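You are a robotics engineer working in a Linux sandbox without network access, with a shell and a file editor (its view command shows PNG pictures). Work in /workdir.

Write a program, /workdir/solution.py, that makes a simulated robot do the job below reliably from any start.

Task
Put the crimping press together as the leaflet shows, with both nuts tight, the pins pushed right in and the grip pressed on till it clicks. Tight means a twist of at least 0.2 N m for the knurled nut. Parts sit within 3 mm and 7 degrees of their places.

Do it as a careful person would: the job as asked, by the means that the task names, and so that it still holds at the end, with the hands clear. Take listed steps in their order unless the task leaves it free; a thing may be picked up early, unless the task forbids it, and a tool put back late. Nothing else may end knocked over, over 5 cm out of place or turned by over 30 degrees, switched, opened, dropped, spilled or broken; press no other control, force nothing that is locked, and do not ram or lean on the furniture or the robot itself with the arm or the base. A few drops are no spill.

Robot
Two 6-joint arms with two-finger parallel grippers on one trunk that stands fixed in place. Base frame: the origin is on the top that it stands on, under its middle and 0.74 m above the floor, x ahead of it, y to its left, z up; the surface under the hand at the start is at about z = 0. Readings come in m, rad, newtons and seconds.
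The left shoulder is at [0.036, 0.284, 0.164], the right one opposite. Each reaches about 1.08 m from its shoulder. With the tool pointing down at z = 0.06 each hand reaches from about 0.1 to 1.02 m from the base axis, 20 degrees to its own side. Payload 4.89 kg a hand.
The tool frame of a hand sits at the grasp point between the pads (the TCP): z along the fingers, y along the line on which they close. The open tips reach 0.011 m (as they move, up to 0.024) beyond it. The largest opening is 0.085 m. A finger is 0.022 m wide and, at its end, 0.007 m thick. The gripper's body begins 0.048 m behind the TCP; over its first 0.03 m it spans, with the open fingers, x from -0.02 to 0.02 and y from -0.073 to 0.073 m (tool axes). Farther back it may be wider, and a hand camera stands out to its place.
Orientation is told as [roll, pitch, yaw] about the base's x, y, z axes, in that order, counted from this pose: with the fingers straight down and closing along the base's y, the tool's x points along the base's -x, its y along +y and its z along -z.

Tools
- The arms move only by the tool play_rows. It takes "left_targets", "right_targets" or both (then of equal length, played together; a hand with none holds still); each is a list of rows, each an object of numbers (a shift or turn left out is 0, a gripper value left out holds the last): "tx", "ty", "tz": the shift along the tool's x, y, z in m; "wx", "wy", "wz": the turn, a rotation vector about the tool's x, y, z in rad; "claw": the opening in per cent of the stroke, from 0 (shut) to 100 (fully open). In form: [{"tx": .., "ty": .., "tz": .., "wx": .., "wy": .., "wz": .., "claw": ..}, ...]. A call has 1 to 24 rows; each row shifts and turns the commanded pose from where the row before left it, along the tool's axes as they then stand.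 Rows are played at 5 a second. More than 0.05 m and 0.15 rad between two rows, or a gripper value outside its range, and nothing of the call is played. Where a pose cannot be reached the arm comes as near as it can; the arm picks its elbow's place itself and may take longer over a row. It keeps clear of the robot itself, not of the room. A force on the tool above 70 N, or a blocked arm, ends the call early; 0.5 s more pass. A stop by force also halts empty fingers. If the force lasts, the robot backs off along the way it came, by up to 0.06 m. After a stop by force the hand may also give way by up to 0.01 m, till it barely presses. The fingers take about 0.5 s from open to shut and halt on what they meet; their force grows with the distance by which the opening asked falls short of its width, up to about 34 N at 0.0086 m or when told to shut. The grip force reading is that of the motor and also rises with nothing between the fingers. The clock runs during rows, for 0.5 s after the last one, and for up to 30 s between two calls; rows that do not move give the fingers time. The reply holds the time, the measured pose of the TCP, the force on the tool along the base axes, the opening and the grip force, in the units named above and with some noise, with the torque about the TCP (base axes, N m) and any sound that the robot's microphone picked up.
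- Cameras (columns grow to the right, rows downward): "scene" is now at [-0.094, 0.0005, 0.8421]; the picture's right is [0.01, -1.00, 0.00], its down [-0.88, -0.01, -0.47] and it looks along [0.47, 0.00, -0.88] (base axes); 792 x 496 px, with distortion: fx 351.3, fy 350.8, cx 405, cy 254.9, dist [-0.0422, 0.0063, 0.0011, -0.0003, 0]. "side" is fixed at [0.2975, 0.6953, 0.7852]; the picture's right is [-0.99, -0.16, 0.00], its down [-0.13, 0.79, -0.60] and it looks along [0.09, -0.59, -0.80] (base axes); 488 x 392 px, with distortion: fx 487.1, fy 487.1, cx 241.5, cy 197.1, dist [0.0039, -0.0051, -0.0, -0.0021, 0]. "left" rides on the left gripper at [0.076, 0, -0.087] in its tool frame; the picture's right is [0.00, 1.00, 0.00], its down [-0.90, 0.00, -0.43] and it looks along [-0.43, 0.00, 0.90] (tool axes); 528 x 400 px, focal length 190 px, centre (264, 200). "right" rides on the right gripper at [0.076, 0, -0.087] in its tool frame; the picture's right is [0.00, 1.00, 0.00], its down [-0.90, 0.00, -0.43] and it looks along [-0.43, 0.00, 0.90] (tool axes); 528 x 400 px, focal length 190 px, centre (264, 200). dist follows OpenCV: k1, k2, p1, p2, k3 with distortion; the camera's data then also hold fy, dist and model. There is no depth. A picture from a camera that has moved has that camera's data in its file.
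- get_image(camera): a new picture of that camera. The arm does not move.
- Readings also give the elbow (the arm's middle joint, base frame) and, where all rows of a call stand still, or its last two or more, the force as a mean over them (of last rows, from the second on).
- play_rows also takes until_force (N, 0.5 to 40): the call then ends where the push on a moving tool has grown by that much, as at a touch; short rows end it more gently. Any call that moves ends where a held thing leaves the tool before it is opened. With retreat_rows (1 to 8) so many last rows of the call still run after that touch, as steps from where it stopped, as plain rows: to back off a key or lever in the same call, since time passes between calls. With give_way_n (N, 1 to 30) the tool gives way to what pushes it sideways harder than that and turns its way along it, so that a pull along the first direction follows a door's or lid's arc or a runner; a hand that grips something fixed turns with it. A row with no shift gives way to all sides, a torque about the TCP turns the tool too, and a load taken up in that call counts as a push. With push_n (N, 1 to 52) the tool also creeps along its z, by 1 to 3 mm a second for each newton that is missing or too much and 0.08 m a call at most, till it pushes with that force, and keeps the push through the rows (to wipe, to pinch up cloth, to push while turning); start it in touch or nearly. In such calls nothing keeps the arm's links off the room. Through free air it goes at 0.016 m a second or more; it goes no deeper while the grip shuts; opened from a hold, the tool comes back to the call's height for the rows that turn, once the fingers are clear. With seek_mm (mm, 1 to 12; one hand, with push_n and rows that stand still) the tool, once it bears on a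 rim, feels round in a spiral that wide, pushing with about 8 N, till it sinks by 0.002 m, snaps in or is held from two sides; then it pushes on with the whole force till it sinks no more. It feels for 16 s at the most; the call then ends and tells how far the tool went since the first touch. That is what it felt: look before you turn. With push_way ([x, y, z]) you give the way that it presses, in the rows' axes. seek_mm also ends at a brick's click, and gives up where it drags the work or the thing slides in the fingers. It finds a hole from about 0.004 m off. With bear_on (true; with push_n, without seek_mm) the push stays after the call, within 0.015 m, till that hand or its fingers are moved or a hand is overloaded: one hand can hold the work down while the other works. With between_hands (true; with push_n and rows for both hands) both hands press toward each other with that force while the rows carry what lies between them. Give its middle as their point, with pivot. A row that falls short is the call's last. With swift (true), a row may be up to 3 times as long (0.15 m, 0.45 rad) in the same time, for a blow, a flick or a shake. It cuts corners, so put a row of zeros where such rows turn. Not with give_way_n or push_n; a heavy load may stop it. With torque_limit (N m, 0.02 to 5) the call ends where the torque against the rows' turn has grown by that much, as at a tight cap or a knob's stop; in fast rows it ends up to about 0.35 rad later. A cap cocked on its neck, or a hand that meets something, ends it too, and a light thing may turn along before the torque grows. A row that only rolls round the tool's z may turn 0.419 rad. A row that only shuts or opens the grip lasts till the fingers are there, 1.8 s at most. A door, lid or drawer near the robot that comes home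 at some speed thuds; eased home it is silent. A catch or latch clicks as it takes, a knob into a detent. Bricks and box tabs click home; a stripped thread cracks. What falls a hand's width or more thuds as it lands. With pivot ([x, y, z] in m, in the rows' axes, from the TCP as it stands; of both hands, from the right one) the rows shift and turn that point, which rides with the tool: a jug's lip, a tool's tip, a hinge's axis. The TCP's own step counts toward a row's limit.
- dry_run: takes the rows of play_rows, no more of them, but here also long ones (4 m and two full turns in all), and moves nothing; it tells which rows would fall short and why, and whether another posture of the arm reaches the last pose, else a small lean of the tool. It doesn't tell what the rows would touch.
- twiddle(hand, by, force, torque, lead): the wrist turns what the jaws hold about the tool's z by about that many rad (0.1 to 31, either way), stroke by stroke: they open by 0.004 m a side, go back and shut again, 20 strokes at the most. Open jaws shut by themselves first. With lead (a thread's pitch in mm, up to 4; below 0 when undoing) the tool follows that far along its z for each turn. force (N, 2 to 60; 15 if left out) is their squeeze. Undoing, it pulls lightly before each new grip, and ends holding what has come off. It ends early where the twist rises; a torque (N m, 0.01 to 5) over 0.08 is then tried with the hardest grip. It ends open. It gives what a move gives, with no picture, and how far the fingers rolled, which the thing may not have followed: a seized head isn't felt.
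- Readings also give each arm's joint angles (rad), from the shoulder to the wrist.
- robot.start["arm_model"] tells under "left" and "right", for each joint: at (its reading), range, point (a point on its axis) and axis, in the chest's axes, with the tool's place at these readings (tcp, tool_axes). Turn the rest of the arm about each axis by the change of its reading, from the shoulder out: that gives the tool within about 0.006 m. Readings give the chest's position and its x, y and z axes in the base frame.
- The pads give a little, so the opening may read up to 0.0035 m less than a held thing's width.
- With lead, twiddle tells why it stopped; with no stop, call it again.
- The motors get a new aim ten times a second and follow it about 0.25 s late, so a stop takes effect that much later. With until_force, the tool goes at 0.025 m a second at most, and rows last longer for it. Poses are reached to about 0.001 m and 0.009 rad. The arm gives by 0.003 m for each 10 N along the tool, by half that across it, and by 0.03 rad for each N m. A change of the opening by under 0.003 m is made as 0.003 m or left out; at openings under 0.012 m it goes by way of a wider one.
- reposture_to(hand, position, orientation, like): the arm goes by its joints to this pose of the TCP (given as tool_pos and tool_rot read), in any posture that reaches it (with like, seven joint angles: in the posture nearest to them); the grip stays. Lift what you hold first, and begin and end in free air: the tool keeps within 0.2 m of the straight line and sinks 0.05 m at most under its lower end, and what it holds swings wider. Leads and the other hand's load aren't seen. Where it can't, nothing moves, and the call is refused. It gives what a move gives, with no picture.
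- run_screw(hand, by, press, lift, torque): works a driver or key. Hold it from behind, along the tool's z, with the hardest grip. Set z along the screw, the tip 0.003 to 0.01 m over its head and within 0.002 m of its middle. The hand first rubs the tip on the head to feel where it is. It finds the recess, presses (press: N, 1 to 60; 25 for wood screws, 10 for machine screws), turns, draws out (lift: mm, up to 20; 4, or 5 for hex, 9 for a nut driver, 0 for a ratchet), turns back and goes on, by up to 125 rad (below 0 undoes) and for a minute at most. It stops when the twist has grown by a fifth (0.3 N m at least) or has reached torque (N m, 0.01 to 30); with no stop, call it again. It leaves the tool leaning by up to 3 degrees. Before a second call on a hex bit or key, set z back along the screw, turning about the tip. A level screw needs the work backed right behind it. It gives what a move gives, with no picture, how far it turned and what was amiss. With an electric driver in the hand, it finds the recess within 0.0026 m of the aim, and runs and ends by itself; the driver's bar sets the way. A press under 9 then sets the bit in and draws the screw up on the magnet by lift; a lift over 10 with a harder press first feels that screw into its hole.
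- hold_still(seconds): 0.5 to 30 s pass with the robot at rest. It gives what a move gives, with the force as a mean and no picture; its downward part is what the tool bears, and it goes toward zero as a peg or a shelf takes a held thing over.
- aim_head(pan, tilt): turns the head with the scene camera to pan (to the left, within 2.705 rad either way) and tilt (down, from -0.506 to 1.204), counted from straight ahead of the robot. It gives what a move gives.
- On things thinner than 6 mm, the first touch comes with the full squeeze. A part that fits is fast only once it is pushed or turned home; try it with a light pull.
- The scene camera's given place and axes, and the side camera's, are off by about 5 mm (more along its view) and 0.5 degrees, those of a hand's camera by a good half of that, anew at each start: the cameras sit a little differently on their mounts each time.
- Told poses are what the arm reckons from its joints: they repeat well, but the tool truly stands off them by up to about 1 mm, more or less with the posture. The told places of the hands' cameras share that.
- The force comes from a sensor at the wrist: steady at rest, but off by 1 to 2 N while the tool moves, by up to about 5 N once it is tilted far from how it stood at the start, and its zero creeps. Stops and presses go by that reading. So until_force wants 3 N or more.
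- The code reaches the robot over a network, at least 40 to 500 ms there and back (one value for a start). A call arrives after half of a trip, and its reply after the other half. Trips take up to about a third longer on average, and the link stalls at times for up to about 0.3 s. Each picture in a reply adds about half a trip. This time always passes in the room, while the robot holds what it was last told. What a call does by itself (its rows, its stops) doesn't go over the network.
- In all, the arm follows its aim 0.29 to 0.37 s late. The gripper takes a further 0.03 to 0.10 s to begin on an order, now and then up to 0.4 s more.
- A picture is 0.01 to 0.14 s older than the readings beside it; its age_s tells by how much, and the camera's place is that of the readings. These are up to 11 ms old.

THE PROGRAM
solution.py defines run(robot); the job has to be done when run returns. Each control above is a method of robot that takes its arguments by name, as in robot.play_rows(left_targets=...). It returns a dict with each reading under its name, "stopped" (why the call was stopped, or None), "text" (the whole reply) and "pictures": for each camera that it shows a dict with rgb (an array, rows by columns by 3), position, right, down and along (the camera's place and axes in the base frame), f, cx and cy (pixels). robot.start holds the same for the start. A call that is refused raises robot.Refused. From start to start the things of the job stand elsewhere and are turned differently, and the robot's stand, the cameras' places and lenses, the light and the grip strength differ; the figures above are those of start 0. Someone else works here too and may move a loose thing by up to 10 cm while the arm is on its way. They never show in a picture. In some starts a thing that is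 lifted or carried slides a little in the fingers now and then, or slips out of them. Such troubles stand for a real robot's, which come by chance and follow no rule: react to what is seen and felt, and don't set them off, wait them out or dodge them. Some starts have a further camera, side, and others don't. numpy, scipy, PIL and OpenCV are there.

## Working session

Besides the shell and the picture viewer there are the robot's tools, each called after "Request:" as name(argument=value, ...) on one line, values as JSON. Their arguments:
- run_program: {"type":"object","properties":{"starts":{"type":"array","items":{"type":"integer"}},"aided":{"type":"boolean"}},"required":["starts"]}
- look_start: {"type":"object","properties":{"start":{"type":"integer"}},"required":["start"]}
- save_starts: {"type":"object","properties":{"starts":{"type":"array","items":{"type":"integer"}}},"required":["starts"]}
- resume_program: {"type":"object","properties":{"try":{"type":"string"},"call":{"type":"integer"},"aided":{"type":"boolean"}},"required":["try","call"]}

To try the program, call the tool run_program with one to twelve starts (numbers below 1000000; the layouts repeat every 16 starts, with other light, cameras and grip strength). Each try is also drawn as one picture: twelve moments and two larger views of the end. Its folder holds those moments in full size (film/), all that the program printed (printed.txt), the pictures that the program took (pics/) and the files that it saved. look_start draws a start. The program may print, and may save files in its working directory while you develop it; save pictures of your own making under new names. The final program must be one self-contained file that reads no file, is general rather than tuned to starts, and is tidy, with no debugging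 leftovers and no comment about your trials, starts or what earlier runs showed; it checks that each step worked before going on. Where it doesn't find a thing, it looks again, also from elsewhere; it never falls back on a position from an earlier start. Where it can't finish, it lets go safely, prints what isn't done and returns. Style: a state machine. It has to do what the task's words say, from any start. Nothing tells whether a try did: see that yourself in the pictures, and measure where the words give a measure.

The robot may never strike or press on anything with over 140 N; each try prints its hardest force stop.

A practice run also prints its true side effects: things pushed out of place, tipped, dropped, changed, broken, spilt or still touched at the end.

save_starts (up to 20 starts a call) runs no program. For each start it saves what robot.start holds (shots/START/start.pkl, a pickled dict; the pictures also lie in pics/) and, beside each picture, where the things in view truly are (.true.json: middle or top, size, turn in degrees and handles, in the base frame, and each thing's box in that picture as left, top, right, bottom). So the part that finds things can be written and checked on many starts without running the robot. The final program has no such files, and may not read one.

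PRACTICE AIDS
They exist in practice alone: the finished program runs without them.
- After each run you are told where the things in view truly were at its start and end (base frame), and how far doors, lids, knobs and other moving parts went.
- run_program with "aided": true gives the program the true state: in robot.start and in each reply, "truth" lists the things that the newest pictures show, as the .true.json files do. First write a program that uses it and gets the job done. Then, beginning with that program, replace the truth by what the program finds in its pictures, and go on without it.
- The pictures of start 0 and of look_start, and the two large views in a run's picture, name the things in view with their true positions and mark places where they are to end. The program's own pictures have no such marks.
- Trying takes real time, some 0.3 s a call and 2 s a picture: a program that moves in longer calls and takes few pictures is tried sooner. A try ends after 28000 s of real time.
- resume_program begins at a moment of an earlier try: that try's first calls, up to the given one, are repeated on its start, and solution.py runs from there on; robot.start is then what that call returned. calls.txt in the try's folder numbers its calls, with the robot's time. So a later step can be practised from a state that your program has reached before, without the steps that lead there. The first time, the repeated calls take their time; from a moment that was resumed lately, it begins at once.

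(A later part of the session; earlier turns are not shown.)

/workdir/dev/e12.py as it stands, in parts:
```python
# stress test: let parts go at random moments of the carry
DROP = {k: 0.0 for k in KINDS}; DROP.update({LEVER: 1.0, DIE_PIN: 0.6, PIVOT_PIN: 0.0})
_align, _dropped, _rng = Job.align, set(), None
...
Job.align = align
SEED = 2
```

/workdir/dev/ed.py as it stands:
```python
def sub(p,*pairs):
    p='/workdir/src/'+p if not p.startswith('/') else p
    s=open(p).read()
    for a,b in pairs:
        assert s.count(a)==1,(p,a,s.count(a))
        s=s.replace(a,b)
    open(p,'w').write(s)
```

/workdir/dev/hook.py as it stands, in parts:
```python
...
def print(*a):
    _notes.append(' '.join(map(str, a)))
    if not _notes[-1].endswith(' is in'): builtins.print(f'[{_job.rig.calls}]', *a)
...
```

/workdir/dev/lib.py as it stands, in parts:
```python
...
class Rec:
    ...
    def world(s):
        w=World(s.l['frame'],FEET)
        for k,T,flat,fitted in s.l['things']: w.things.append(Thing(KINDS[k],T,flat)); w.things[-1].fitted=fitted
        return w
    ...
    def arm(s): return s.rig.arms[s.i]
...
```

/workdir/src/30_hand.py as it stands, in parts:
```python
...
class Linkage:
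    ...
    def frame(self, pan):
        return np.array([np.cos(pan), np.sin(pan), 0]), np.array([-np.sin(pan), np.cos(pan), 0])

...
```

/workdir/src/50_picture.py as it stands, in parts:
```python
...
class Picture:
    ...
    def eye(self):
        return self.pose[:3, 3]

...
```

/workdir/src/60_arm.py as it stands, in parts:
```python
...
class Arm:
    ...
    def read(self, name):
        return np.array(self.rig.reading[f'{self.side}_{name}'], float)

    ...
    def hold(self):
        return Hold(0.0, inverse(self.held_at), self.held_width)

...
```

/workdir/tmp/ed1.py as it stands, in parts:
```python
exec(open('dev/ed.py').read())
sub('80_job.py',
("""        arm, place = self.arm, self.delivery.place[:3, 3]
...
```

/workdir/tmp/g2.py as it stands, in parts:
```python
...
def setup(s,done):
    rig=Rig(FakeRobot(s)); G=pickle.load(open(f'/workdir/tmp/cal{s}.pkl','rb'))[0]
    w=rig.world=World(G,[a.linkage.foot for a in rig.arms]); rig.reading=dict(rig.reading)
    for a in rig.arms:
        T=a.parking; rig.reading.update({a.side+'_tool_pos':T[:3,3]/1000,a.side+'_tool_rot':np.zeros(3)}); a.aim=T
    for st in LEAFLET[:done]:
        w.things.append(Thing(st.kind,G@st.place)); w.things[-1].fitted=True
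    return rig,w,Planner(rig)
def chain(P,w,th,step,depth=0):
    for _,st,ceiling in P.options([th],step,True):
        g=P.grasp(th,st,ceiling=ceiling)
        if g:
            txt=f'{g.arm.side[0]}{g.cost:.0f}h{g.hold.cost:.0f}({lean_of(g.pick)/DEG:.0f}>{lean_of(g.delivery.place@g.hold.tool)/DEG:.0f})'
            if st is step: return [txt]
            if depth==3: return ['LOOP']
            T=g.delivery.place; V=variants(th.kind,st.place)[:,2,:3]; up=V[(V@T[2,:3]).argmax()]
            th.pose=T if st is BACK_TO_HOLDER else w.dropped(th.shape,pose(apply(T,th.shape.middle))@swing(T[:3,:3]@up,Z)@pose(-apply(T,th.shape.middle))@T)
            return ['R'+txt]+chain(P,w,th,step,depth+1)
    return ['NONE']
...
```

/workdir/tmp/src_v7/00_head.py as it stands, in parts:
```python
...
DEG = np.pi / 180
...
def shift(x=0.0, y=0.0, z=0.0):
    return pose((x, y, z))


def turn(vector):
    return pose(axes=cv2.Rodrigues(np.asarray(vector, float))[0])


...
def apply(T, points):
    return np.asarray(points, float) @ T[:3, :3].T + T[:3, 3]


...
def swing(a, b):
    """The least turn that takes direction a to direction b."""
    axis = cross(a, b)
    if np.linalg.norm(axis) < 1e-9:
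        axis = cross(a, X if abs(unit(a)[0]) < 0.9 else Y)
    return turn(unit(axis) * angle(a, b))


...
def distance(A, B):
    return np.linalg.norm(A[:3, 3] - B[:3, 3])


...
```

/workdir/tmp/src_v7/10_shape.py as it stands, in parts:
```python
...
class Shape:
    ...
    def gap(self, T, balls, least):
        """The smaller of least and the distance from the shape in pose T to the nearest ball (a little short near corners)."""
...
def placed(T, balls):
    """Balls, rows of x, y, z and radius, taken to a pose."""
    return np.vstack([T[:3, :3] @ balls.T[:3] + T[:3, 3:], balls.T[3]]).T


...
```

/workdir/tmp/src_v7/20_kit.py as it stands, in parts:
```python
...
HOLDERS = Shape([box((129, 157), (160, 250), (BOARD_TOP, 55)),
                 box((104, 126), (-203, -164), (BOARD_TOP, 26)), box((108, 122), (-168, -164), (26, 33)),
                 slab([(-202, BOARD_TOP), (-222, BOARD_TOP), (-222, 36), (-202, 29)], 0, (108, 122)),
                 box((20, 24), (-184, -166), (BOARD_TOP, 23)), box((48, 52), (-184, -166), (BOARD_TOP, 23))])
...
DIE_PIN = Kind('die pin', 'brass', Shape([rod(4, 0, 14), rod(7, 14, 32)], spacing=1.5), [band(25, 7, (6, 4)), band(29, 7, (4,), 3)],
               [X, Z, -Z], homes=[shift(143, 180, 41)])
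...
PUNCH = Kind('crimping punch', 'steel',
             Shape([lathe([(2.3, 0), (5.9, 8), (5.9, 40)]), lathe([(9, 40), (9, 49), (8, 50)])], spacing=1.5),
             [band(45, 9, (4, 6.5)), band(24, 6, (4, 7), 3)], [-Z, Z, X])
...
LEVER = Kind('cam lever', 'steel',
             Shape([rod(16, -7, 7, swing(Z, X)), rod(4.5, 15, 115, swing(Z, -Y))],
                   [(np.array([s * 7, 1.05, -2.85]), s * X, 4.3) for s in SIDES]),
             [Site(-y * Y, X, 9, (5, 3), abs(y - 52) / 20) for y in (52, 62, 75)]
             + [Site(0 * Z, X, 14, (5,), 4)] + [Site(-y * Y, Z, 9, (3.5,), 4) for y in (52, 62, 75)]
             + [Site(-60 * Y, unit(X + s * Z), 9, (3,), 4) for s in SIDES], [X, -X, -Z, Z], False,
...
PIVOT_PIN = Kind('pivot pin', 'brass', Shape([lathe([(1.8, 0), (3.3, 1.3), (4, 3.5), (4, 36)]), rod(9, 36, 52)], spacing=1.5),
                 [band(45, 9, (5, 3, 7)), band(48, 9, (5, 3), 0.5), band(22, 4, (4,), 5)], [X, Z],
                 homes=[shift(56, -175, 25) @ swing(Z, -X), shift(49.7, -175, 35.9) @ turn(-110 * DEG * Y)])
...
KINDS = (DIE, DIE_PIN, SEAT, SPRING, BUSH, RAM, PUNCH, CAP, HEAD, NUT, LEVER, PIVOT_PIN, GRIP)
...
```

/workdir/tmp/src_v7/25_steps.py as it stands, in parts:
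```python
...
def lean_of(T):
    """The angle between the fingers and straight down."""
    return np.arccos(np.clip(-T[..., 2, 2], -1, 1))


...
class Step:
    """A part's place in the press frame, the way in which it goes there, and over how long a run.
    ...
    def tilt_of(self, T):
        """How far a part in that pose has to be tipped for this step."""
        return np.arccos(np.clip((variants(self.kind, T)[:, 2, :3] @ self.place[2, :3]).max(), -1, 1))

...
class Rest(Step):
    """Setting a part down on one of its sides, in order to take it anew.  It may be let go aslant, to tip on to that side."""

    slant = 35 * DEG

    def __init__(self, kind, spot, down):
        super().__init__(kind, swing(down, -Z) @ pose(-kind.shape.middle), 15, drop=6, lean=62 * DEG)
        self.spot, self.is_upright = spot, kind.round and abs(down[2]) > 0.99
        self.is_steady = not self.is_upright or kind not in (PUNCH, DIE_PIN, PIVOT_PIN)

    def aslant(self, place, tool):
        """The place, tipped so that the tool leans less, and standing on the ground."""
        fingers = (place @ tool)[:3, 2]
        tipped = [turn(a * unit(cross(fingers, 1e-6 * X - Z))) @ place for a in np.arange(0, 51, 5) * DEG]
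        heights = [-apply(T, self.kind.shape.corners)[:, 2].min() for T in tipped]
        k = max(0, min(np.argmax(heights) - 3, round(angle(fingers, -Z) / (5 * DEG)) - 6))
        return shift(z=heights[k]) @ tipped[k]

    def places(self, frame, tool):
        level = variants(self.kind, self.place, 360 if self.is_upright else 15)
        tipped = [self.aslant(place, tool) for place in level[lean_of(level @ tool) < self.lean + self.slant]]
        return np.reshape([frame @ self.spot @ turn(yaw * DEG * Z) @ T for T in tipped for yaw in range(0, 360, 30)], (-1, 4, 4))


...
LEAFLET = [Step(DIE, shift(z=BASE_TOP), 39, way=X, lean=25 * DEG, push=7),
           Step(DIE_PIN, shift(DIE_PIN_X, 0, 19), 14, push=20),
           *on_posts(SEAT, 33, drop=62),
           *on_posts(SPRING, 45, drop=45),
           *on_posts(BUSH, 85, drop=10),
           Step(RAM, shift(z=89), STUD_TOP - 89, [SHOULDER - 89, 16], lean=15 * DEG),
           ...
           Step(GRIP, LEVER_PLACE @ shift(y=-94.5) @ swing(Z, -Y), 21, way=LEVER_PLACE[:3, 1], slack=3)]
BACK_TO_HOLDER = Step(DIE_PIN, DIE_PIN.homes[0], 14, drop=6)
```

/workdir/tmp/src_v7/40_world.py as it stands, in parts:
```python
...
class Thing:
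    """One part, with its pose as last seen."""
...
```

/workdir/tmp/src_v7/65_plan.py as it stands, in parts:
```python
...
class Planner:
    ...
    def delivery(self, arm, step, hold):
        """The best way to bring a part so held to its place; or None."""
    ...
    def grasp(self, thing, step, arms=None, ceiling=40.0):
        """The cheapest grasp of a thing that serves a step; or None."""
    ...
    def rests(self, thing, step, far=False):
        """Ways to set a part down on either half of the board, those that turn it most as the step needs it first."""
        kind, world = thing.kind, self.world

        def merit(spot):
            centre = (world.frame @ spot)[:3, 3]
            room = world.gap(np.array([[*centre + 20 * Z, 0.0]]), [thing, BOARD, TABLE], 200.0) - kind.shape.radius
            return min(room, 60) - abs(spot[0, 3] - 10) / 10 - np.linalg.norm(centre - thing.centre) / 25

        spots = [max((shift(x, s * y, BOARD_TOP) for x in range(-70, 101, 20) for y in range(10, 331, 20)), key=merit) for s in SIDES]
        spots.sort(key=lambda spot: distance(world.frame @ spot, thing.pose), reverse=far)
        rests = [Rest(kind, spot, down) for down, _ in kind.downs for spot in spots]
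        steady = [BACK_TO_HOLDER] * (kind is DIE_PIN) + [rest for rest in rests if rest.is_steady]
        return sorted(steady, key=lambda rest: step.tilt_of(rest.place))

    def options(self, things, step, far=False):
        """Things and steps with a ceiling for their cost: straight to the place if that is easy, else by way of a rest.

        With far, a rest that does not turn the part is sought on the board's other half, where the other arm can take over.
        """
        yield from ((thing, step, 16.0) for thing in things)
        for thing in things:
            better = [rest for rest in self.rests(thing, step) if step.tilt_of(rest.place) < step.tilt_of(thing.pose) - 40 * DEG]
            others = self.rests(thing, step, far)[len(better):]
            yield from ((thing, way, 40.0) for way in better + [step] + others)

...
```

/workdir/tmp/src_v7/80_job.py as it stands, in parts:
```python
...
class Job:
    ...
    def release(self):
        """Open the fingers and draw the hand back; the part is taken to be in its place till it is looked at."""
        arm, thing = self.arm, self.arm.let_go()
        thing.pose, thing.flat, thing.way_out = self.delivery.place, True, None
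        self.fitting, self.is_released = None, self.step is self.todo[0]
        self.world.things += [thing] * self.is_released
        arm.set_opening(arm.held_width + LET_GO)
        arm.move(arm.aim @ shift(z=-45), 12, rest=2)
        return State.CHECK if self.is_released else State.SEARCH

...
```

```bash
cd /workdir && export OMP_NUM_THREADS=1 && cat > tmp/g3.py <<'EOF'
__name__='x'
exec(open('/workdir/tmp/g2.py').read())
step=LEAFLET[14]; print(step.kind.name)
for s in (2,5,10,4):
  for down in (X,-X):
    for name,spot,yaw in (('rod -y',(143,205),0),('rod +y',(143,205),np.pi)):
        rig,w,P=setup(s,14)
        T=w.frame@shift(*spot,55+7)@turn(yaw*Z)@swing(down,-Z)
        th=Thing(LEVER,T); w.things.append(th); t=time.time()
        g=P.grasp(th,step,ceiling=60)
        print(s,down,name,(T[:3,:3]@-Y).round(1),g and f'{g.arm.side} {g.cost:.1f} hold {g.hold.cost:.1f} lean {lean_of(g.pick)/DEG:.0f}>{lean_of(g.delivery.place@g.hold.tool)/DEG:.0f} dir {(g.delivery.place@g.hold.tool)[:3,2].round(2)}',f'{time.time()-t:.0f}s',flush=True)
EOF
python3 tmp/g3.py
```

```text
cam lever
2 [1. 0. 0.] rod -y [-0. -1.  0.] None 16s
2 [1. 0. 0.] rod +y [ 0.  1. -0.] left 19.6 hold 4.0 lean 45>48 dir [ 0.71 -0.24 -0.66] 1s
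2 [-1. -0. -0.] rod -y [-0. -1.  0.] left 17.4 hold 4.0 lean 45>48 dir [-0.71 -0.24 -0.66] 0s
2 [-1. -0. -0.] rod +y [ 0.  1. -0.] left 17.0 hold 4.0 lean 52>42 dir [-0.61  0.26 -0.75] 0s
5 [1. 0. 0.] rod -y [-0. -1.  0.] right 23.1 hold 4.0 lean 30>80 dir [ 0.87  0.47 -0.17] 3s
5 [1. 0. 0.] rod +y [ 0.  1. -0.] left 21.9 hold 5.4 lean 48>60 dir [ 0.66 -0.55 -0.51] 1s
5 [-1. -0. -0.] rod -y [-0. -1.  0.] left 16.6 hold 4.0 lean 45>48 dir [-0.71 -0.24 -0.66] 0s
5 [-1. -0. -0.] rod +y [ 0.  1. -0.] left 16.8 hold 4.0 lean 52>42 dir [-0.61  0.26 -0.75] 0s
10 [1. 0. 0.] rod -y [ 0. -1.  0.] None 17s
10 [1. 0. 0.] rod +y [-0.  1. -0.] left 19.2 hold 4.0 lean 45>48 dir [ 0.71 -0.24 -0.66] 1s
10 [-1. -0. -0.] rod -y [ 0. -1.  0.] left 18.3 hold 4.0 lean 45>48 dir [-0.71 -0.24 -0.66] 1s
10 [-1. -0. -0.] rod +y [-0.  1. -0.] left 17.1 hold 4.0 lean 52>42 dir [-0.61  0.26 -0.75] 0s
4 [1. 0. 0.] rod -y [ 0. -1.  0.] None 18s
4 [1. 0. 0.] rod +y [-0.  1. -0.] left 26.8 hold 4.0 lean 48>60 dir [ 0.66 -0.55 -0.51] 2s
4 [-1. -0. -0.] rod -y [ 0. -1.  0.] left 18.0 hold 4.0 lean 45>48 dir [-0.71 -0.24 -0.66] 1s
4 [-1. -0. -0.] rod +y [-0.  1. -0.] left 16.8 hold 4.0 lean 52>42 dir [-0.61  0.26 -0.75] 0s
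```

```bash
cd /workdir && export OMP_NUM_THREADS=1 && cp -r src tmp/src_v8 && python3 - <<'EOF'
exec(open('dev/ed.py').read())
sub('25_steps.py',("BACK_TO_HOLDER = Step(DIE_PIN, DIE_PIN.homes[0], 14, drop=6)",
"""# Places from which a fallen part can be taken better: the die pin's holder, and that block's top with the lever's rod over its end.
SHELVES = [Step(DIE_PIN, DIE_PIN.homes[0], 14, drop=6),
           *(Step(LEVER, shift(143, 205, 63.4) @ turn(-5 * DEG * X) @ turn(np.pi * Z) @ swing(down, -Z), 10, drop=3, push=3)
             for down in (X, -X))]"""))
sub('65_plan.py',("""        steady = [BACK_TO_HOLDER] * (kind is DIE_PIN) + [rest for rest in rests if rest.is_steady]
        return sorted(steady, key=lambda rest: step.tilt_of(rest.place))""",
"""        steady = [shelf for shelf in SHELVES if shelf.kind is kind] + [rest for rest in rests if rest.is_steady]
        return sorted(steady, key=lambda rest: round(step.tilt_of(rest.place) / (30 * DEG)))"""))
sub('80_job.py',("self.world.things += [thing] * self.is_released","self.world.things += [thing] * (not isinstance(self.step, Rest))"))
s=open('tmp/g2.py').read().replace("st is BACK_TO_HOLDER","st in SHELVES"); open('tmp/g2.py','w').write(s)
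EOF
python3 - <<'EOF'
exec(open('/workdir/dev/lib.py').read())
for s in SHELVES[1:]: print(HOLDERS.gap(np.eye(4),placed(s.place,LEVER.shape.skin),30.), apply(s.place,[[0,0,0],[0,-45,0],[0,-115,0]]))
for k in KINDS:
    st=[s for s in LEAFLET if s.kind is k][0]; print(k.name,[round(st.tilt_of(swing(d,-Z))/DEG) for d,_ in k.downs])
EOF
python3 tmp/g2.py 8 14
```

```text
0.027961753743362294 [[143.   205.    63.4 ]
 [143.   249.83  59.48]
 [143.   319.56  53.38]]
0.027961753743362294 [[143.   205.    63.4 ]
 [143.   249.83  59.48]
 [143.   319.56  53.38]]
anvil die [0, 180, 90, 109]
die pin [90, 180, 0]
spring seat [0, 90]
return spring [0, 90]
guide bush [0, 180, 104]
ram plate [0, 90]
crimping punch [0, 180, 84]
thrust cap [0, 180, 110]
press head [0, 90, 90]
knurled nut [0, 180, 90]
cam lever [90, 91, 26, 166]
pivot pin [10, 90]
grip [70, 14]
cam lever [ 1. -0. -0.] 1.9s Rl14h5(9>54)+l5h0(6>20) Rr16h5(8>54)+r6h0(6>20) Rl15h5(9>54)+l6h0(16>10) Rr14h5(11>56)+r5h0(16>10) Rr17h5(9>54)+r5h0(4>30) Rr15h5(8>54)+r5h0(4>30) Rr15h5(9>54)+l6h0(6>20) Rr14h5(11>56)+r5h0(16>10)
cam lever [-1. -0.  0.] 1.9s Rl15h5(9>54)+l6h0(6>20) Rl15h5(9>54)+l5h0(16>10) Rr15h5(9>54)+l5h0(16>10) Rr14h5(11>56)+r6h1(26>0) Rl15h5(8>54)+l5h0(6>20) Rl15h5(9>54)+l5h0(16>10) Rr15h5(9>54)+l6h0(6>20) Rl15h5(9>54)+l5h0(16>10)
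cam lever [ 0.  -0.1  1. ] 25.6s Rl9h1(6>55)+Rl15h5(9>54)+l6h0(4>30) Rr9h0(14>55)+Rr15h5(9>54)+r5h0(4>30) Rl9h0(6>55)+Rl15h5(9>54)+l5h0(16>10) Rl8h0(4>55)+Rr16h5(9>54)+l5h0(16>10) Rl9h0(6>55)+Rl17h5(9>54)+l6h0(6>20) Rl7h0(4>55)+Rl15h5(9>54)+l5h0(4>30) Rr9h0(4>55)+Rl15h5(9>54)+l6h0(6>20) Rr8h0(6>55)+Rr16h5(11>56)+r5h0(16>10)
```

```bash
cd /workdir && export OMP_NUM_THREADS=1 && python3 - <<'EOF'
exec(open('dev/ed.py').read())
sub('25_steps.py',("""    slant = 35 * DEG

    def __init__(self, kind, spot, down):""","""    def __init__(self, kind, spot, down):"""),
("""kind not in (PUNCH, DIE_PIN, PIVOT_PIN)
""","""kind not in (PUNCH, DIE_PIN, PIVOT_PIN)
        is_on_rim = kind is LEVER and abs(down[0]) < 0.5
        self.slant = 0.0 if is_on_rim else 35 * DEG
"""),
("for a in np.arange(0, 51, 5) * DEG]","for a in np.arange(0, self.slant + 16 * DEG, 5 * DEG)]"))
EOF
sed -n 36,66p src/25_steps.py; python3 tmp/g2.py 8 14
```

```text
        return variants(self.kind, frame @ self.place)


class Rest(Step):
    """Setting a part down on one of its sides, in order to take it anew.  It may be let go aslant, to tip on to that side."""

    def __init__(self, kind, spot, down):
        super().__init__(kind, swing(down, -Z) @ pose(-kind.shape.middle), 15, drop=6, lean=62 * DEG)
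        self.spot, self.is_upright = spot, kind.round and abs(down[2]) > 0.99
        self.is_steady = not self.is_upright or kind not in (PUNCH, DIE_PIN, PIVOT_PIN)
        is_on_rim = kind is LEVER and abs(down[0]) < 0.5
        self.slant = 0.0 if is_on_rim else 35 * DEG

    def aslant(self, place, tool):
        """The place, tipped so that the tool leans less, and standing on the ground."""
        fingers = (place @ tool)[:3, 2]
        tipped = [turn(a * unit(cross(fingers, 1e-6 * X - Z))) @ place for a in np.arange(0, self.slant + 16 * DEG, 5 * DEG)]
        heights = [-apply(T, self.kind.shape.corners)[:, 2].min() for T in tipped]
        k = max(0, min(np.argmax(heights) - 3, round(angle(fingers, -Z) / (5 * DEG)) - 6))
        return shift(z=heights[k]) @ tipped[k]

    def places(self, frame, tool):
        level = variants(self.kind, self.place, 360 if self.is_upright else 15)
        tipped = [self.aslant(place, tool) for place in level[lean_of(level @ tool) < self.lean + self.slant]]
        return np.reshape([frame @ self.spot @ turn(yaw * DEG * Z) @ T for T in tipped for yaw in range(0, 360, 30)], (-1, 4, 4))


def on_posts(kind, z, **more):
    return [Step(kind, shift(0, s * POST_Y, z), STUD_TOP - z, [SHOULDER - z], **more) for s in SIDES]


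cam lever [ 1. -0. -0.] 4.2s Rl8h4(1>5)+Rl17h4(45>45)+l5h0(6>20) r29h9(32>80) Rl8h4(1>5)+Rl16h4(45>45)+l5h0(16>10) Rr9h4(1>5)+Rl18h4(45>45)+l6h0(4>30) Rl13h4(1>5)+Rl17h4(45>45)+l5h0(6>20) r28h9(32>80) Rl10h4(1>5)+Rl16h4(45>45)+l5h0(16>10) Rr8h4(1>5)+Rl18h4(45>45)+l6h0(4>30)
cam lever [-1. -0.  0.] 3.6s r28h9(31>80) Rl9h4(1>5)+Rl26h9(61>62)+l5h0(16>10) r27h9(31>80) r26h9(31>80) r29h9(32>80) l27h9(31>80) r26h9(31>80) r27h9(31>80)
cam lever [ 0.  -0.1  1. ] 24.8s Rl9h1(6>55)+Rl9h4(1>5)+Rl17h4(45>45)+l5h0(6>20) Rr9h0(14>55)+Rl11h4(1>5)+Rl18h5(46>46)+l5h0(4>30) Rl9h0(6>55)+Rl8h4(1>5)+Rl16h4(45>45)+l5h0(16>10) Rl8h0(4>55)+Rl8h4(1>5)+Rl18h4(45>45)+l6h0(4>30) Rl9h0(6>55)+Rl9h4(1>5)+Rl17h4(45>45)+l5h0(6>20) Rl7h0(4>55)+Rl9h4(1>5)+Rl18h5(46>46)+l5h0(4>30) Rr9h0(4>55)+Rl8h4(1>5)+Rl16h4(45>45)+l5h0(16>10) Rr8h0(6>55)+Rl13h4(1>5)+Rl18h4(45>45)+l6h0(4>30)
```

```bash
cd /workdir && export OMP_NUM_THREADS=1 && python3 - <<'EOF'
exec(open('dev/ed.py').read())
sub('65_plan.py',("""            better = [rest for rest in self.rests(thing, step) if step.tilt_of(rest.place) < step.tilt_of(thing.pose) - 40 * DEG]
            others = self.rests(thing, step, far)[len(better):]
""","""            better = [rest for rest in self.rests(thing, step) if self.helps(rest, thing, step)]
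            others = [rest for rest in self.rests(thing, step, far) if not self.helps(rest, thing, step)]
"""),
("""    def options(self, things, step, far=False):""","""    def helps(self, rest, thing, step):
        \"\"\"Whether a rest turns a part more as the step needs it, or is a shelf that it is not on yet.\"\"\"
        return (step.tilt_of(rest.place) < step.tilt_of(thing.pose) - 40 * DEG
                or rest in SHELVES and distance(thing.pose, self.world.frame @ rest.place) > 15)

    def options(self, things, step, far=False):"""))
EOF
(python3 tmp/g2.py 6 1 15 16 > tmp/o1.txt 2>&1 &); python3 tmp/g2.py 6 14; cat tmp/o1.txt
cat > dev/e13.py <<'EOF'
# stress test: the lever is let go on its way
exec_src = None
EOF
sed 's/DROP.update({LEVER: 1.0, DIE_PIN: 0.6, PIVOT_PIN: 0.0})/DROP.update({LEVER: 1.0})/; s/SEED = 2/SEED = 3/' dev/e12.py > dev/e13.py
python3 dev/mk.py stop=16 skip=DIE,DIE_PIN,SEAT,SPRING,BUSH,RAM,PUNCH,CAP,NUT dev/e13.py
```

```text
cam lever [ 1. -0. -0.] 2.5s Rl8h4(1>5)+Rl17h4(45>45)+l5h0(6>20) Rl10h4(2>5)+Rl18h5(46>46)+l5h0(4>30) Rl8h4(1>5)+Rl16h4(45>45)+l5h0(16>10) Rr9h4(1>5)+Rl18h4(45>45)+l6h0(4>30) Rl13h4(1>5)+Rl17h4(45>45)+l5h0(6>20) Rl10h4(2>5)+Rl18h5(46>46)+l5h0(4>30)
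cam lever [-1. -0.  0.] 4.0s Rl10h4(1>5)+Rl27h9(61>62)+l5h0(6>20) Rl8h4(2>5)+Rl26h9(61>62)+l5h0(16>10) Rl10h4(1>5)+Rl27h9(61>62)+l5h0(16>10) Rl9h4(1>5)+Rl26h9(61>62)+l5h0(16>10) Rr9h4(1>5)+Rl27h9(61>62)+l5h0(6>20) Rl8h4(1>5)+Rl26h9(61>62)+l5h0(16>10)
cam lever [ 0.  -0.1  1. ] 33.8s Rr8h0(4>55)+Rl9h4(1>5)+Rl17h4(45>45)+l5h0(6>20) Rr9h0(4>55)+Rl11h4(1>5)+Rl18h5(46>46)+l5h0(4>30) Rr9h0(4>55)+Rl8h4(1>5)+Rl16h4(45>45)+l5h0(16>10) Rl10h2(14>55)+Rl9h5(9>5)+Rl18h4(45>45)+l6h0(4>30) Rr9h0(14>55)+Rr12h5(9>5)+Rl17h4(45>45)+l5h0(6>20) Rl8h0(6>55)+Rl8h4(1>5)+Rl18h5(46>46)+l5h0(4>30)
die pin [ 1.  -0.1  0. ] 3.8s Rl21h4(12>80)+l4h1(0>0) Rl24h8(7>90)+l4h1(0>0) Rl19h4(12>80)+l4h1(0>0) Rl22h4(12>80)+l4h1(0>0) Rl29h8(9>90)+l4h1(0>0) Rl8h5(6>6)+Rr23h9(50>40)+l4h1(0>0)
die pin [ 0. -0.  1.] 5.0s Rl12h1(0>55)+Rl28h8(6>90)+l4h1(0>0) Rr8h1(0>55)+Rl22h4(12>80)+l4h1(0>0) Rr9h1(0>55)+Rl19h4(12>80)+l4h1(0>0) Rr12h2(0>55)+Rl18h4(12>80)+l4h1(0>0) Rl8h1(0>55)+Rl20h4(12>80)+l4h1(0>0) Rr12h4(10>45)+Rl23h4(12>80)+l4h1(0>0)
pivot pin [ 0.9 -0.3 -0.2] 5.7s l5h2(4>10) r5h2(14>0) l7h2(14>0) Rl17h9(10>10)+r5h1(10>0) l5h1(10>0) r5h1(10>0)
pivot pin [ 0. -0.  1.] 6.9s Rr10h1(10>54)+r4h1(10>0) Rr10h1(10>54)+r4h1(10>0) Rr13h5(40>28)+r5h2(14>0) Rl9h1(10>54)+l4h0(10>0) Rl10h1(10>54)+l4h1(10>0) Rl10h1(10>54)+l4h0(10>0)
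grip [-0.  0. -1.] 1.5s r10h1(20>51) l11h1(30>41) r12h1(30>45) r10h1(40>32) r11h1(20>51) l11h1(30>41)
grip [ 1.  -0.1 -0.1] 0.9s r6h1(14>0) r6h1(8>10) r6h0(8>10) r6h1(14>0) r5h1(8>10) l6h1(8>10)
2342 lines
```

```bash
cd /workdir && export OMP_NUM_THREADS=1 && python3 - <<'EOF'
exec(open('dev/ed.py').read())
sub('25_steps.py',("""shift(143, 205, 63.4) @ turn(-5 * DEG * X) @ turn(np.pi * Z) @ swing(down, -Z), 10, drop=3, push=3)
             for down in (X, -X))]""","""shift(143, 205, 63.4) @ turn(yaw * Z) @ turn(5 * DEG * X) @ swing(down, -Z), 10, drop=3, push=3)
             for down, yaw in ((X, np.pi), (-X, 0)))]"""))
EOF
python3 - <<'EOF'
exec(open('/workdir/dev/lib.py').read())
for s in SHELVES[1:]: print(HOLDERS.gap(np.eye(4),placed(s.place,LEVER.shape.skin),30.), apply(s.place,[[0,0,0],[0,-45,0],[0,-115,0]]).tolist())
EOF
timeout 100 python3 tmp/g2.py 6 14; python3 dev/mk.py stop=16 skip=DIE,DIE_PIN,SEAT,SPRING,BUSH,RAM,PUNCH,CAP,NUT dev/e13.py
```

```text
0.027961753743362294 [[143.0, 205.0, 63.4], [143.0, 249.82876141412856, 59.47799157635538], [143.0, 319.56239028055074, 53.37708958401931]]
0.027961753743362294 [[143.0, 205.0, 63.4], [143.0, 160.17123858587144, 59.47799157635538], [143.0, 90.43760971944926, 53.37708958401931]]
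cam lever [ 1. -0. -0.] 2.3s Rl8h4(1>5)+Rl17h4(45>45)+l5h0(6>20) Rl10h4(2>5)+Rl18h5(46>46)+l5h0(4>30) Rl8h4(1>5)+Rl16h4(45>45)+l5h0(16>10) Rr9h4(1>5)+Rl18h4(45>45)+l6h0(4>30) Rl13h4(1>5)+Rl17h4(45>45)+l5h0(6>20) Rl10h4(2>5)+Rl18h5(46>46)+l5h0(4>30)
cam lever [-1. -0.  0.] 1.8s Rr10h4(1>5)+Rl17h4(45>45)+l5h0(6>20) Rl8h4(2>5)+Rl18h5(45>45)+l5h0(16>10) Rr9h4(1>5)+Rl17h4(45>45)+l5h0(16>10) Rl9h4(1>5)+Rl17h4(45>45)+l5h0(16>10) Rr10h4(1>5)+Rl17h4(45>45)+l5h0(6>20) Rl8h4(1>5)+Rl18h5(45>45)+l5h0(16>10)
2342 lines
```

Request:
run_program(starts=[130,132,133,137,138,139], aided=true)

```text
start 130: the program ran to its end; ended at 866 s after 347 calls; force stops 0; side effects: none; picture: runs/029_start130/film.png
truly, at the start (base frame, m): anvil die middle [0.423, 0.214, 0.02], turned 101.0 degrees; die pin middle [0.463, 0.115, 0.057], turned -90.0 degrees; spring seat middle [0.203, 0.08, 0.011], turned -19.0 degrees; return spring middle [0.308, -0.201, 0.029], turned 129.0 degrees; guide bush middle [0.388, -0.073, 0.019], turned -88.0 degrees; spring seat middle [0.242, 0.179, 0.015], turned -24.0 degrees; return spring middle [0.336, 0.145, 0.029], turned -136.0 degrees; guide bush middle [0.404, 0.035, 0.019], turned -148.0 degrees; ram plate middle [0.34, 0.292, 0.017], turned -82.0 degrees; crimping punch middle [0.512, 0.228, 0.025], turned 136.0 degrees; thrust cap middle [0.144, -0.327, 0.016], turned -180.0 degrees; press head middle [0.45, -0.065, 0.029], turned -90.0 degrees; cam lever middle [0.435, -0.297, 0.047], turned -90.0 degrees; pivot pin middle [0.35, -0.24, 0.025], turned -90.0 degrees; knurled nut middle [0.23, -0.104, 0.017], turned -41.0 degrees; knurled nut middle [0.283, -0.276, 0.017], turned 134.0 degrees
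truly, at the end (base frame, m): anvil die middle [0.423, 0.214, 0.02], turned 101.0 degrees; die pin middle [0.463, 0.115, 0.057], turned -90.0 degrees; spring seat middle [0.203, 0.08, 0.011], turned -19.0 degrees; return spring middle [0.308, -0.201, 0.029], turned 129.0 degrees; guide bush middle [0.388, -0.073, 0.019], turned -88.0 degrees; spring seat middle [0.242, 0.179, 0.015], turned -24.0 degrees; return spring middle [0.336, 0.145, 0.029], turned -136.0 degrees; guide bush middle [0.404, 0.035, 0.019], turned -148.0 degrees; ram plate middle [0.34, 0.292, 0.017], turned -82.0 degrees; crimping punch middle [0.512, 0.228, 0.025], turned 136.0 degrees; thrust cap middle [0.144, -0.327, 0.016], turned -180.0 degrees; press head middle [0.32, -0.064, 0.145], turned -90.0 degrees; cam lever middle [0.234, 0.277, 0.013], turned -71.0 degrees; pivot pin middle [0.35, -0.24, 0.025], turned -90.0 degrees; knurled nut middle [0.23, -0.104, 0.017], turned -41.0 degrees; knurled nut middle [0.283, -0.276, 0.017], turned 134.0 degrees
[38] ALIGN: the press head slipped from the fingers
[72] DROP cam lever 3 11 [ 436. -298.  226.]
[75] TRUE [([398, -306, 15], 91)]
[76] ALIGN: the cam lever slipped from the fingers
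[135] the cam lever is not where it was
[148] the cam lever is not where it was
[193] there is no way to take the cam lever as it seems to lie
[209] the cam lever is not where it was
[219] the cam lever is not where it was
[229] the cam lever is not where it was
[240] the cam lever is not where it was
[247] there is no way to take the cam lever as it seems to lie
[286] there is no way to take the cam lever as it seems to lie
[300] the cam lever is not where it was
[338] there is no way to take the cam lever as it seems to lie
[347] not done: cam lever, pivot pin, grip
[347] clock 866.0 real 1083 cpu 157

start 132: the program ran to its end; ended at 237 s after 108 calls; force stops 0; side effects: none; picture: runs/029_start132/film.png
truly, at the start (base frame, m): anvil die middle [0.202, 0.155, 0.02], turned 71.0 degrees; die pin middle [0.413, 0.115, 0.057], turned -90.0 degrees; spring seat middle [0.449, 0.206, 0.015], turned 158.0 degrees; return spring middle [0.484, 0.262, 0.011], turned 87.0 degrees; guide bush middle [0.351, -0.123, 0.019], turned 146.0 degrees; spring seat middle [0.389, 0.248, 0.015], turned 18.0 degrees; return spring middle [0.186, 0.253, 0.029], turned 0.0 degrees; guide bush middle [0.409, 0.081, 0.019], turned 66.0 degrees; ram plate middle [0.31, 0.339, 0.015], turned 109.0 degrees; crimping punch middle [0.263, 0.102, 0.034], turned 58.0 degrees; thrust cap middle [0.261, -0.418, 0.025], turned -103.0 degrees; press head middle [0.4, -0.065, 0.029], turned -90.0 degrees; cam lever middle [0.385, -0.297, 0.047], turned -90.0 degrees; pivot pin middle [0.3, -0.24, 0.025], turned -90.0 degrees; knurled nut middle [0.238, -0.216, 0.017], turned -176.0 degrees; knurled nut middle [0.205, -0.28, 0.017], turned -90.0 degrees
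truly, at the end (base frame, m): anvil die middle [0.202, 0.155, 0.02], turned 71.0 degrees; die pin middle [0.413, 0.115, 0.057], turned -90.0 degrees; spring seat middle [0.449, 0.206, 0.015], turned 158.0 degrees; return spring middle [0.484, 0.262, 0.011], turned 87.0 degrees; guide bush middle [0.351, -0.123, 0.019], turned 146.0 degrees; spring seat middle [0.389, 0.248, 0.015], turned 18.0 degrees; return spring middle [0.186, 0.253, 0.029], turned 0.0 degrees; guide bush middle [0.409, 0.081, 0.019], turned 66.0 degrees; ram plate middle [0.31, 0.339, 0.015], turned 109.0 degrees; crimping punch middle [0.263, 0.102, 0.034], turned 58.0 degrees; thrust cap middle [0.261, -0.418, 0.025], turned -102.0 degrees; press head middle [0.27, -0.065, 0.145], turned -90.0 degrees; cam lever middle [0.27, -0.111, 0.173], turned -89.0 degrees; pivot pin middle [0.265, -0.065, 0.152], turned -90.0 degrees; knurled nut middle [0.238, -0.216, 0.017], turned -176.0 degrees; knurled nut middle [0.205, -0.28, 0.017], turned -90.0 degrees
[55] DROP cam lever 3 9 [ 384. -298.  225.]
[58] TRUE [([384, -296, 47], 70)]
[59] ALIGN: the cam lever slipped from the fingers
[108] not done: grip
[108] clock 236.5 real 326 cpu 43

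start 133: the program ran to its end; ended at 646 s after 243 calls; force stops 0; side effects: none; picture: runs/029_start133/film.png
truly, at the start (base frame, m): anvil die middle [0.275, 0.205, 0.02], turned -179.0 degrees; die pin middle [0.463, 0.215, 0.057], turned -90.0 degrees; spring seat middle [0.211, 0.008, 0.015], turned 168.0 degrees; return spring middle [0.235, 0.055, 0.029], turned 1.0 degrees; guide bush middle [0.491, 0.168, 0.019], turned 37.0 degrees; spring seat middle [0.423, 0.3, 0.015], turned 160.0 degrees; return spring middle [0.228, 0.135, 0.029], turned 123.0 degrees; guide bush middle [0.389, 0.18, 0.019], turned 42.0 degrees; ram plate middle [0.3, 0.403, 0.017], turned -49.0 degrees; crimping punch middle [0.199, 0.251, 0.025], turned 69.0 degrees; thrust cap middle [0.27, -0.272, 0.025], turned 25.0 degrees; press head middle [0.45, 0.035, 0.029], turned -90.0 degrees; cam lever middle [0.435, -0.197, 0.047], turned -90.0 degrees; pivot pin middle [0.35, -0.14, 0.025], turned -90.0 degrees; knurled nut middle [0.309, -0.097, 0.017], turned 107.0 degrees; knurled nut middle [0.245, -0.17, 0.017], turned 145.0 degrees
truly, at the end (base frame, m): anvil die middle [0.275, 0.205, 0.02], turned -179.0 degrees; die pin middle [0.463, 0.215, 0.057], turned -90.0 degrees; spring seat middle [0.211, 0.008, 0.015], turned 168.0 degrees; return spring middle [0.235, 0.055, 0.029], turned 1.0 degrees; guide bush middle [0.491, 0.168, 0.019], turned 37.0 degrees; spring seat middle [0.423, 0.3, 0.015], turned 160.0 degrees; return spring middle [0.228, 0.135, 0.029], turned 123.0 degrees; guide bush middle [0.389, 0.18, 0.019], turned 42.0 degrees; ram plate middle [0.3, 0.403, 0.017], turned -49.0 degrees; crimping punch middle [0.199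, 0.251, 0.025], turned 69.0 degrees; thrust cap middle [0.27, -0.272, 0.025], turned 25.0 degrees; press head middle [0.32, 0.036, 0.145], turned -90.0 degrees; cam lever middle [0.344, -0.068, 0.036], turned 120.0 degrees; pivot pin middle [0.35, -0.14, 0.025], turned -90.0 degrees; knurled nut middle [0.309, -0.097, 0.017], turned 106.0 degrees; knurled nut middle [0.245, -0.17, 0.017], turned 145.0 degrees
[58] DROP cam lever 10 9 [321. -14. 228.]
[61] TRUE [([344, -68, 36], 110)]
[62] ALIGN: the cam lever slipped from the fingers
[76] the cam lever is not where it was
[83] there is no way to take the cam lever as it seems to lie
[125] there is no way to take the cam lever as it seems to lie
[139] there is no way to take the cam lever as it seems to lie
[176] there is no way to take the cam lever as it seems to lie
[242] the cam lever is not to be found
[243] not done: cam lever, pivot pin, grip
[243] clock 646.3 real 985 cpu 319

start 137: the program ran to its end; ended at 230 s after 107 calls; force stops 0; side effects: none; picture: runs/029_start137/film.png
truly, at the start (base frame, m): anvil die middle [0.226, 0.312, 0.02], turned -65.0 degrees; die pin middle [0.463, 0.165, 0.057], turned -90.0 degrees; spring seat middle [0.234, 0.183, 0.015], turned -126.0 degrees; return spring middle [0.325, 0.145, 0.029], turned -90.0 degrees; guide bush middle [0.392, 0.176, 0.019], turned 105.0 degrees; spring seat middle [0.217, 0.056, 0.015], turned -28.0 degrees; return spring middle [0.218, 0.236, 0.029], turned -32.0 degrees; guide bush middle [0.404, 0.099, 0.019], turned 44.0 degrees; ram plate middle [0.385, 0.342, 0.017], turned 179.0 degrees; crimping punch middle [0.283, 0.123, 0.034], turned 140.0 degrees; thrust cap middle [0.287, -0.275, 0.025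], turned -89.0 degrees; press head middle [0.45, -0.015, 0.029], turned -90.0 degrees; cam lever middle [0.435, -0.247, 0.047], turned -90.0 degrees; pivot pin middle [0.35, -0.19, 0.025], turned -90.0 degrees; knurled nut middle [0.2, -0.19, 0.011], turned 124.0 degrees; knurled nut middle [0.196, -0.236, 0.013], turned 89.0 degrees
truly, at the end (base frame, m): anvil die middle [0.226, 0.312, 0.02], turned -65.0 degrees; die pin middle [0.463, 0.165, 0.057], turned -90.0 degrees; spring seat middle [0.234, 0.183, 0.015], turned -126.0 degrees; return spring middle [0.325, 0.145, 0.029], turned -90.0 degrees; guide bush middle [0.392, 0.176, 0.019], turned 105.0 degrees; spring seat middle [0.217, 0.056, 0.015], turned -28.0 degrees; return spring middle [0.218, 0.236, 0.029], turned -32.0 degrees; guide bush middle [0.404, 0.099, 0.019], turned 44.0 degrees; ram plate middle [0.385, 0.342, 0.017], turned 179.0 degrees; crimping punch middle [0.283, 0.123, 0.034], turned 140.0 degrees; thrust cap middle [0.287, -0.275, 0.025], turned -89.0 degrees; press head middle [0.321, -0.016, 0.145], turned -90.0 degrees; cam lever middle [0.321, -0.062, 0.173], turned -89.0 degrees; pivot pin middle [0.315, -0.016, 0.152], turned -89.0 degrees; knurled nut middle [0.2, -0.19, 0.011], turned 124.0 degrees; knurled nut middle [0.196, -0.236, 0.013], turned 89.0 degrees
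[55] DROP cam lever 9 11 [320. -64. 226.]
[58] TRUE [([370, -138, 29], 85)]
[59] ALIGN: the cam lever slipped from the fingers
[81] the cam lever has slid in the fingers
[107] not done: grip
[107] clock 229.7 real 345 cpu 53

start 138: the program ran to its end; ended at 390 s after 193 calls; force stops 0; side effects: none; picture: runs/029_start138/film.png
truly, at the start (base frame, m): anvil die middle [0.199, 0.094, 0.017], turned -90.0 degrees; die pin middle [0.463, 0.065, 0.057], turned -90.0 degrees; spring seat middle [0.288, 0.124, 0.015], turned -120.0 degrees; return spring middle [0.231, -0.136, 0.029], turned -108.0 degrees; guide bush middle [0.412, 0.063, 0.019], turned -40.0 degrees; spring seat middle [0.214, 0.224, 0.015], turned -21.0 degrees; return spring middle [0.282, 0.031, 0.029], turned 16.0 degrees; guide bush middle [0.438, 0.007, 0.019], turned -76.0 degrees; ram plate middle [0.331, 0.222, 0.017], turned 35.0 degrees; crimping punch middle [0.51, 0.199, 0.025], turned 96.0 degrees; thrust cap middle [0.281, -0.421, 0.025], turned 165.0 degrees; press head middle [0.45, -0.115, 0.029], turned -90.0 degrees; cam lever middle [0.435, -0.346, 0.047], turned -90.0 degrees; pivot pin middle [0.35, -0.29, 0.025], turned -90.0 degrees; knurled nut middle [0.22, -0.237, 0.017], turned -95.0 degrees; knurled nut middle [0.212, -0.323, 0.017], turned 117.0 degrees
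truly, at the end (base frame, m): anvil die middle [0.199, 0.094, 0.017], turned -90.0 degrees; die pin middle [0.463, 0.065, 0.057], turned -90.0 degrees; spring seat middle [0.288, 0.124, 0.015], turned -120.0 degrees; return spring middle [0.231, -0.136, 0.029], turned -108.0 degrees; guide bush middle [0.412, 0.063, 0.019], turned -40.0 degrees; spring seat middle [0.214, 0.224, 0.015], turned -21.0 degrees; return spring middle [0.282, 0.031, 0.029], turned 16.0 degrees; guide bush middle [0.438, 0.007, 0.019], turned -76.0 degrees; ram plate middle [0.331, 0.222, 0.017], turned 35.0 degrees; crimping punch middle [0.51, 0.199, 0.025], turned 96.0 degrees; thrust cap middle [0.281, -0.421, 0.025], turned 165.0 degrees; press head middle [0.32, -0.115, 0.145], turned -90.0 degrees; cam lever middle [0.44, -0.347, 0.045], turned -173.0 degrees; pivot pin middle [0.35, -0.29, 0.025], turned -90.0 degrees; knurled nut middle [0.22, -0.237, 0.017], turned -95.0 degrees; knurled nut middle [0.212, -0.323, 0.017], turned 117.0 degrees
[55] DROP cam lever 3 9 [ 437. -348.  225.]
[58] TRUE [([440, -347, 45], 79)]
[59] ALIGN: the cam lever slipped from the fingers
[192] the cam lever is not to be found
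[193] not done: cam lever, pivot pin, grip
[193] clock 390.3 real 536 cpu 105

start 139: the program ran to its end; ended at 571 s after 229 calls; force stops 0; side effects: none; picture: runs/029_start139/film.png
truly, at the start (base frame, m): anvil die middle [0.211, 0.272, 0.02], turned -17.0 degrees; die pin middle [0.463, 0.115, 0.057], turned -90.0 degrees; spring seat middle [0.307, 0.073, 0.015], turned -169.0 degrees; return spring middle [0.234, -0.098, 0.029], turned 25.0 degrees; guide bush middle [0.495, -0.039, 0.019], turned -105.0 degrees; spring seat middle [0.411, 0.163, 0.015], turned -137.0 degrees; return spring middle [0.294, 0.141, 0.029], turned -89.0 degrees; guide bush middle [0.355, 0.139, 0.019], turned 26.0 degrees; ram plate middle [0.363, 0.291, 0.017], turned 141.0 degrees; crimping punch middle [0.231, 0.032, 0.034], turned 128.0 degrees; thrust cap middle [0.264, -0.393, 0.025], turned -14.0 degrees; press head middle [0.409, -0.089, 0.029], turned -96.0 degrees; cam lever middle [0.435, -0.297, 0.047], turned -90.0 degrees; pivot pin middle [0.35, -0.24, 0.025], turned -90.0 degrees; knurled nut middle [0.2, -0.265, 0.011], turned 118.0 degrees; knurled nut middle [0.255, -0.28, 0.017], turned -90.0 degrees
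truly, at the end (base frame, m): anvil die middle [0.211, 0.272, 0.02], turned -17.0 degrees; die pin middle [0.463, 0.115, 0.057], turned -90.0 degrees; spring seat middle [0.307, 0.073, 0.015], turned -169.0 degrees; return spring middle [0.234, -0.098, 0.029], turned 25.0 degrees; guide bush middle [0.495, -0.039, 0.019], turned -105.0 degrees; spring seat middle [0.411, 0.163, 0.015], turned -137.0 degrees; return spring middle [0.294, 0.141, 0.029], turned -89.0 degrees; guide bush middle [0.355, 0.139, 0.019], turned 26.0 degrees; ram plate middle [0.363, 0.291, 0.017], turned 141.0 degrees; crimping punch middle [0.231, 0.032, 0.034], turned 128.0 degrees; thrust cap middle [0.264, -0.393, 0.025], turned -14.0 degrees; press head middle [0.322, -0.066, 0.145], turned -88.0 degrees; cam lever middle [0.32, -0.016, 0.163], turned 71.0 degrees; pivot pin middle [0.349, -0.24, 0.026], turned -90.0 degrees; knurled nut middle [0.2, -0.265, 0.011], turned 118.0 degrees; knurled nut middle [0.255, -0.28, 0.017], turned -90.0 degrees
[55] DROP cam lever 12 11 [ 320. -113.  225.]
[58] TRUE [([320, -111, 173], 70)]
[59] ALIGN: the cam lever slipped from the fingers
[65] SEARCH: the right hand did not get through: it is off its way
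[77] the cam lever is not where it was
[83] there is no way to take the cam lever as it seems to lie
[155] there is no way to take the cam lever as it seems to lie
[161] there is no way to take the cam lever as it seems to lie
[228] the cam lever is not to be found
[229] not done: cam lever, pivot pin, grip
[229] clock 570.7 real 793 cpu 162
```

```bash
cd /workdir && cut -c1-190 runs/029_start130/notes.txt | grep -v "frame\|advance" | sed -n 12,75p; cat tmp/j5.py
```

```text
  [64 150s] check [618.69   0.69   1.23] [616.96   0.69   1.43]
the press head is in
  [64 150s] == cam lever  right cost 3.7 hold 0.0 lean 0->0 short 0.0 [ 436. -296.   46.]
  [66 155s] refit 1 83 0.28 [-0.37  0.48  0.19] 0.1 True
  [69 160s] grip 8.8 9 <[0.1  0.67 0.47] [-4  6  0]> [0.  0.5 0. ] 40.4
DROP cam lever 3 11 [ 436. -298.  226.]
  [73 166s] TRUE [([398, -306, 15], 91)]
TRUE [([398, -306, 15], 91)]
ALIGN: the cam lever slipped from the fingers
  [85 189s] search [ 435.43 -295.05  206.77] lacks []
  [85 189s] == cam lever  right cost 8.8 hold 4.0 lean 1->5 short 0 [ 398. -305.   15.]
  [89 205s] refit 2 310 0.38 [ 0.33 -0.41  0.05] 0.3 True
  [92 211s] grip 8.8 9 <[-0.54 -0.08 -0.45] [ 4  3 -1]> [ 0.5 -0.3  0.3] 40.6
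  [96 221s] TRUE held [ 0.39  0.36 -0.34] tilt 95 90.1
  [96 221s] in hand 113 143 0.24 0.31 drift 0.8 <[ 2.8  -0.17 -0.43] [ -5 -20 -20]>
  [109 250s] search [463.25 140.18  63.06] lacks []
  [109 250s] == cam lever REST left cost 16.8 hold 4.0 lean 45->45 short 6 [463. 189.  59.]
  [114 262s] refit 2 220 0.28 [-0.87  0.69 -0.58] 0.4 True
  [117 268s] grip 8.8 9 <[-0.36 -0.06 -0.26] [ 4 -2  0]> [ 2.1 -0.8  3.3] 41.1
  [130 299s] search [207.68 240.52  24.09] lacks []
  [130 299s] == cam lever  left cost 9.4 hold 5.4 lean 9->5 short 3 [271. 589.   6.]
  [135 317s] refit 2 1 0.0 [-1.03 11.03 -3.16] 6.5 False
the cam lever is not where it was
  [141 329s] search [270.98 588.5    6.16] lacks []
  [141 329s] == cam lever  right cost 16.8 hold 5.4 lean 9->5 short 3 [244. 300.  15.]
  [148 352s] refit 2 -69 -0.08 [  7.99 -10.01   0.42] 17.1 False
the cam lever is not where it was
  [157 378s] search [243.68 300.41  15.2 ] lacks ['cam lever']
  [193 445s] survey [320.36 -64.9   -0.36] lacks []
there is no way to take the cam lever as it seems to lie
  [201 476s] search [234.33 276.22  12.24] lacks []
  [201 476s] == cam lever  left cost 15.7 hold 9.4 lean 21->25 short 0 [172. 591.   6.]
  [209 504s] refit 2 -18 -0.02 [-7.43 -0.8  -4.81] 22.8 False
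the cam lever is not where it was
  [215 517s] search [172.17 591.02   6.05] lacks []
  [215 517s] == cam lever  left cost 8.3 hold 0.6 lean 36->10 short 0.0 [-16. 524.  11.]
  [219 529s] refit 2 -141 -0.22 [0.35 2.2  8.11] 15.5 False
the cam lever is not where it was
  [225 543s] search [-15.93 523.54  11.01] lacks []
  [225 543s] == cam lever  left cost 16.1 hold 4.0 lean 49->45 short 0 [204. 313.  15.]
  [229 558s] refit 2 -58 -0.08 [-0.98  5.17 -8.24] 34.4 False
the cam lever is not where it was
  [236 576s] search [204.2  312.94  15.13] lacks []
  [236 576s] == cam lever  left cost 7.4 hold 4.0 lean 1->5 short 0 [340. 585.   6.]
  [240 589s] refit 2 2 0.0 [ 0.13  5.63 -4.84] 50.0 False
the cam lever is not where it was
  [247 606s] search [340.07 584.88   6.11] lacks []
there is no way to take the cam lever as it seems to lie
  [255 636s] search [406.42 314.3    2.03] lacks ['cam lever']
  [286 697s] survey [320.36 -64.9   -0.36] lacks []
there is no way to take the cam lever as it seems to lie
  [294 727s] search [235.55 274.1   12.8 ] lacks []
  [294 727s] == cam lever  left cost 15.7 hold 9.0 lean 19->15 short 0 [200. 585.   6.]
  [300 750s] refit 2 -23 -0.03 [-10.04   4.45  -7.43] 1.9 False
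the cam lever is not where it was
  [306 762s] search [199.71 585.34   6.12] lacks ['cam lever']
  [338 825s] survey [320.36 -64.9   -0.36] lacks []
there is no way to take the cam lever as it seems to lie
  [346 855s] search [234.72 275.56  13.13] lacks ['cam lever']
not done: cam lever, pivot pin, grip
exec(open('/workdir/dev/lib.py').read())
rs=[r for r in recs(sys.argv[1]) if int(sys.argv[2])<=r.call<=int(sys.argv[3])]; ims=[]; name=sys.argv[4]
for r in rs[-12:]:
    tr=r.l['truth']; tr=tr['things'] if isinstance(tr,dict) else tr or []
    t=[t for t in tr if t['name']==name]
    if not t: continue
    c=1000*np.array(t[0]['centre']); items=[(th.shape,th.pose) for th in r.world.things if th.kind.name==name]
    if r.held: items.append((KINDS[r.held[0]].shape,r.l['tool']@r.held[1]))
    ims.append(show(r.picture,c,k=float(sys.argv[5]) if len(sys.argv)>5 else 3,w=300,h=260,items=items,label=f"{r.call} {r.state} {c.round()} {t[0]['tilt']}"))
ims+=[0*ims[0]]*(-len(ims)%6)
cv2.imwrite('tmp/a.png',np.vstack([np.hstack(ims[i:i+6]) for i in range(0,len(ims),6)]))
```

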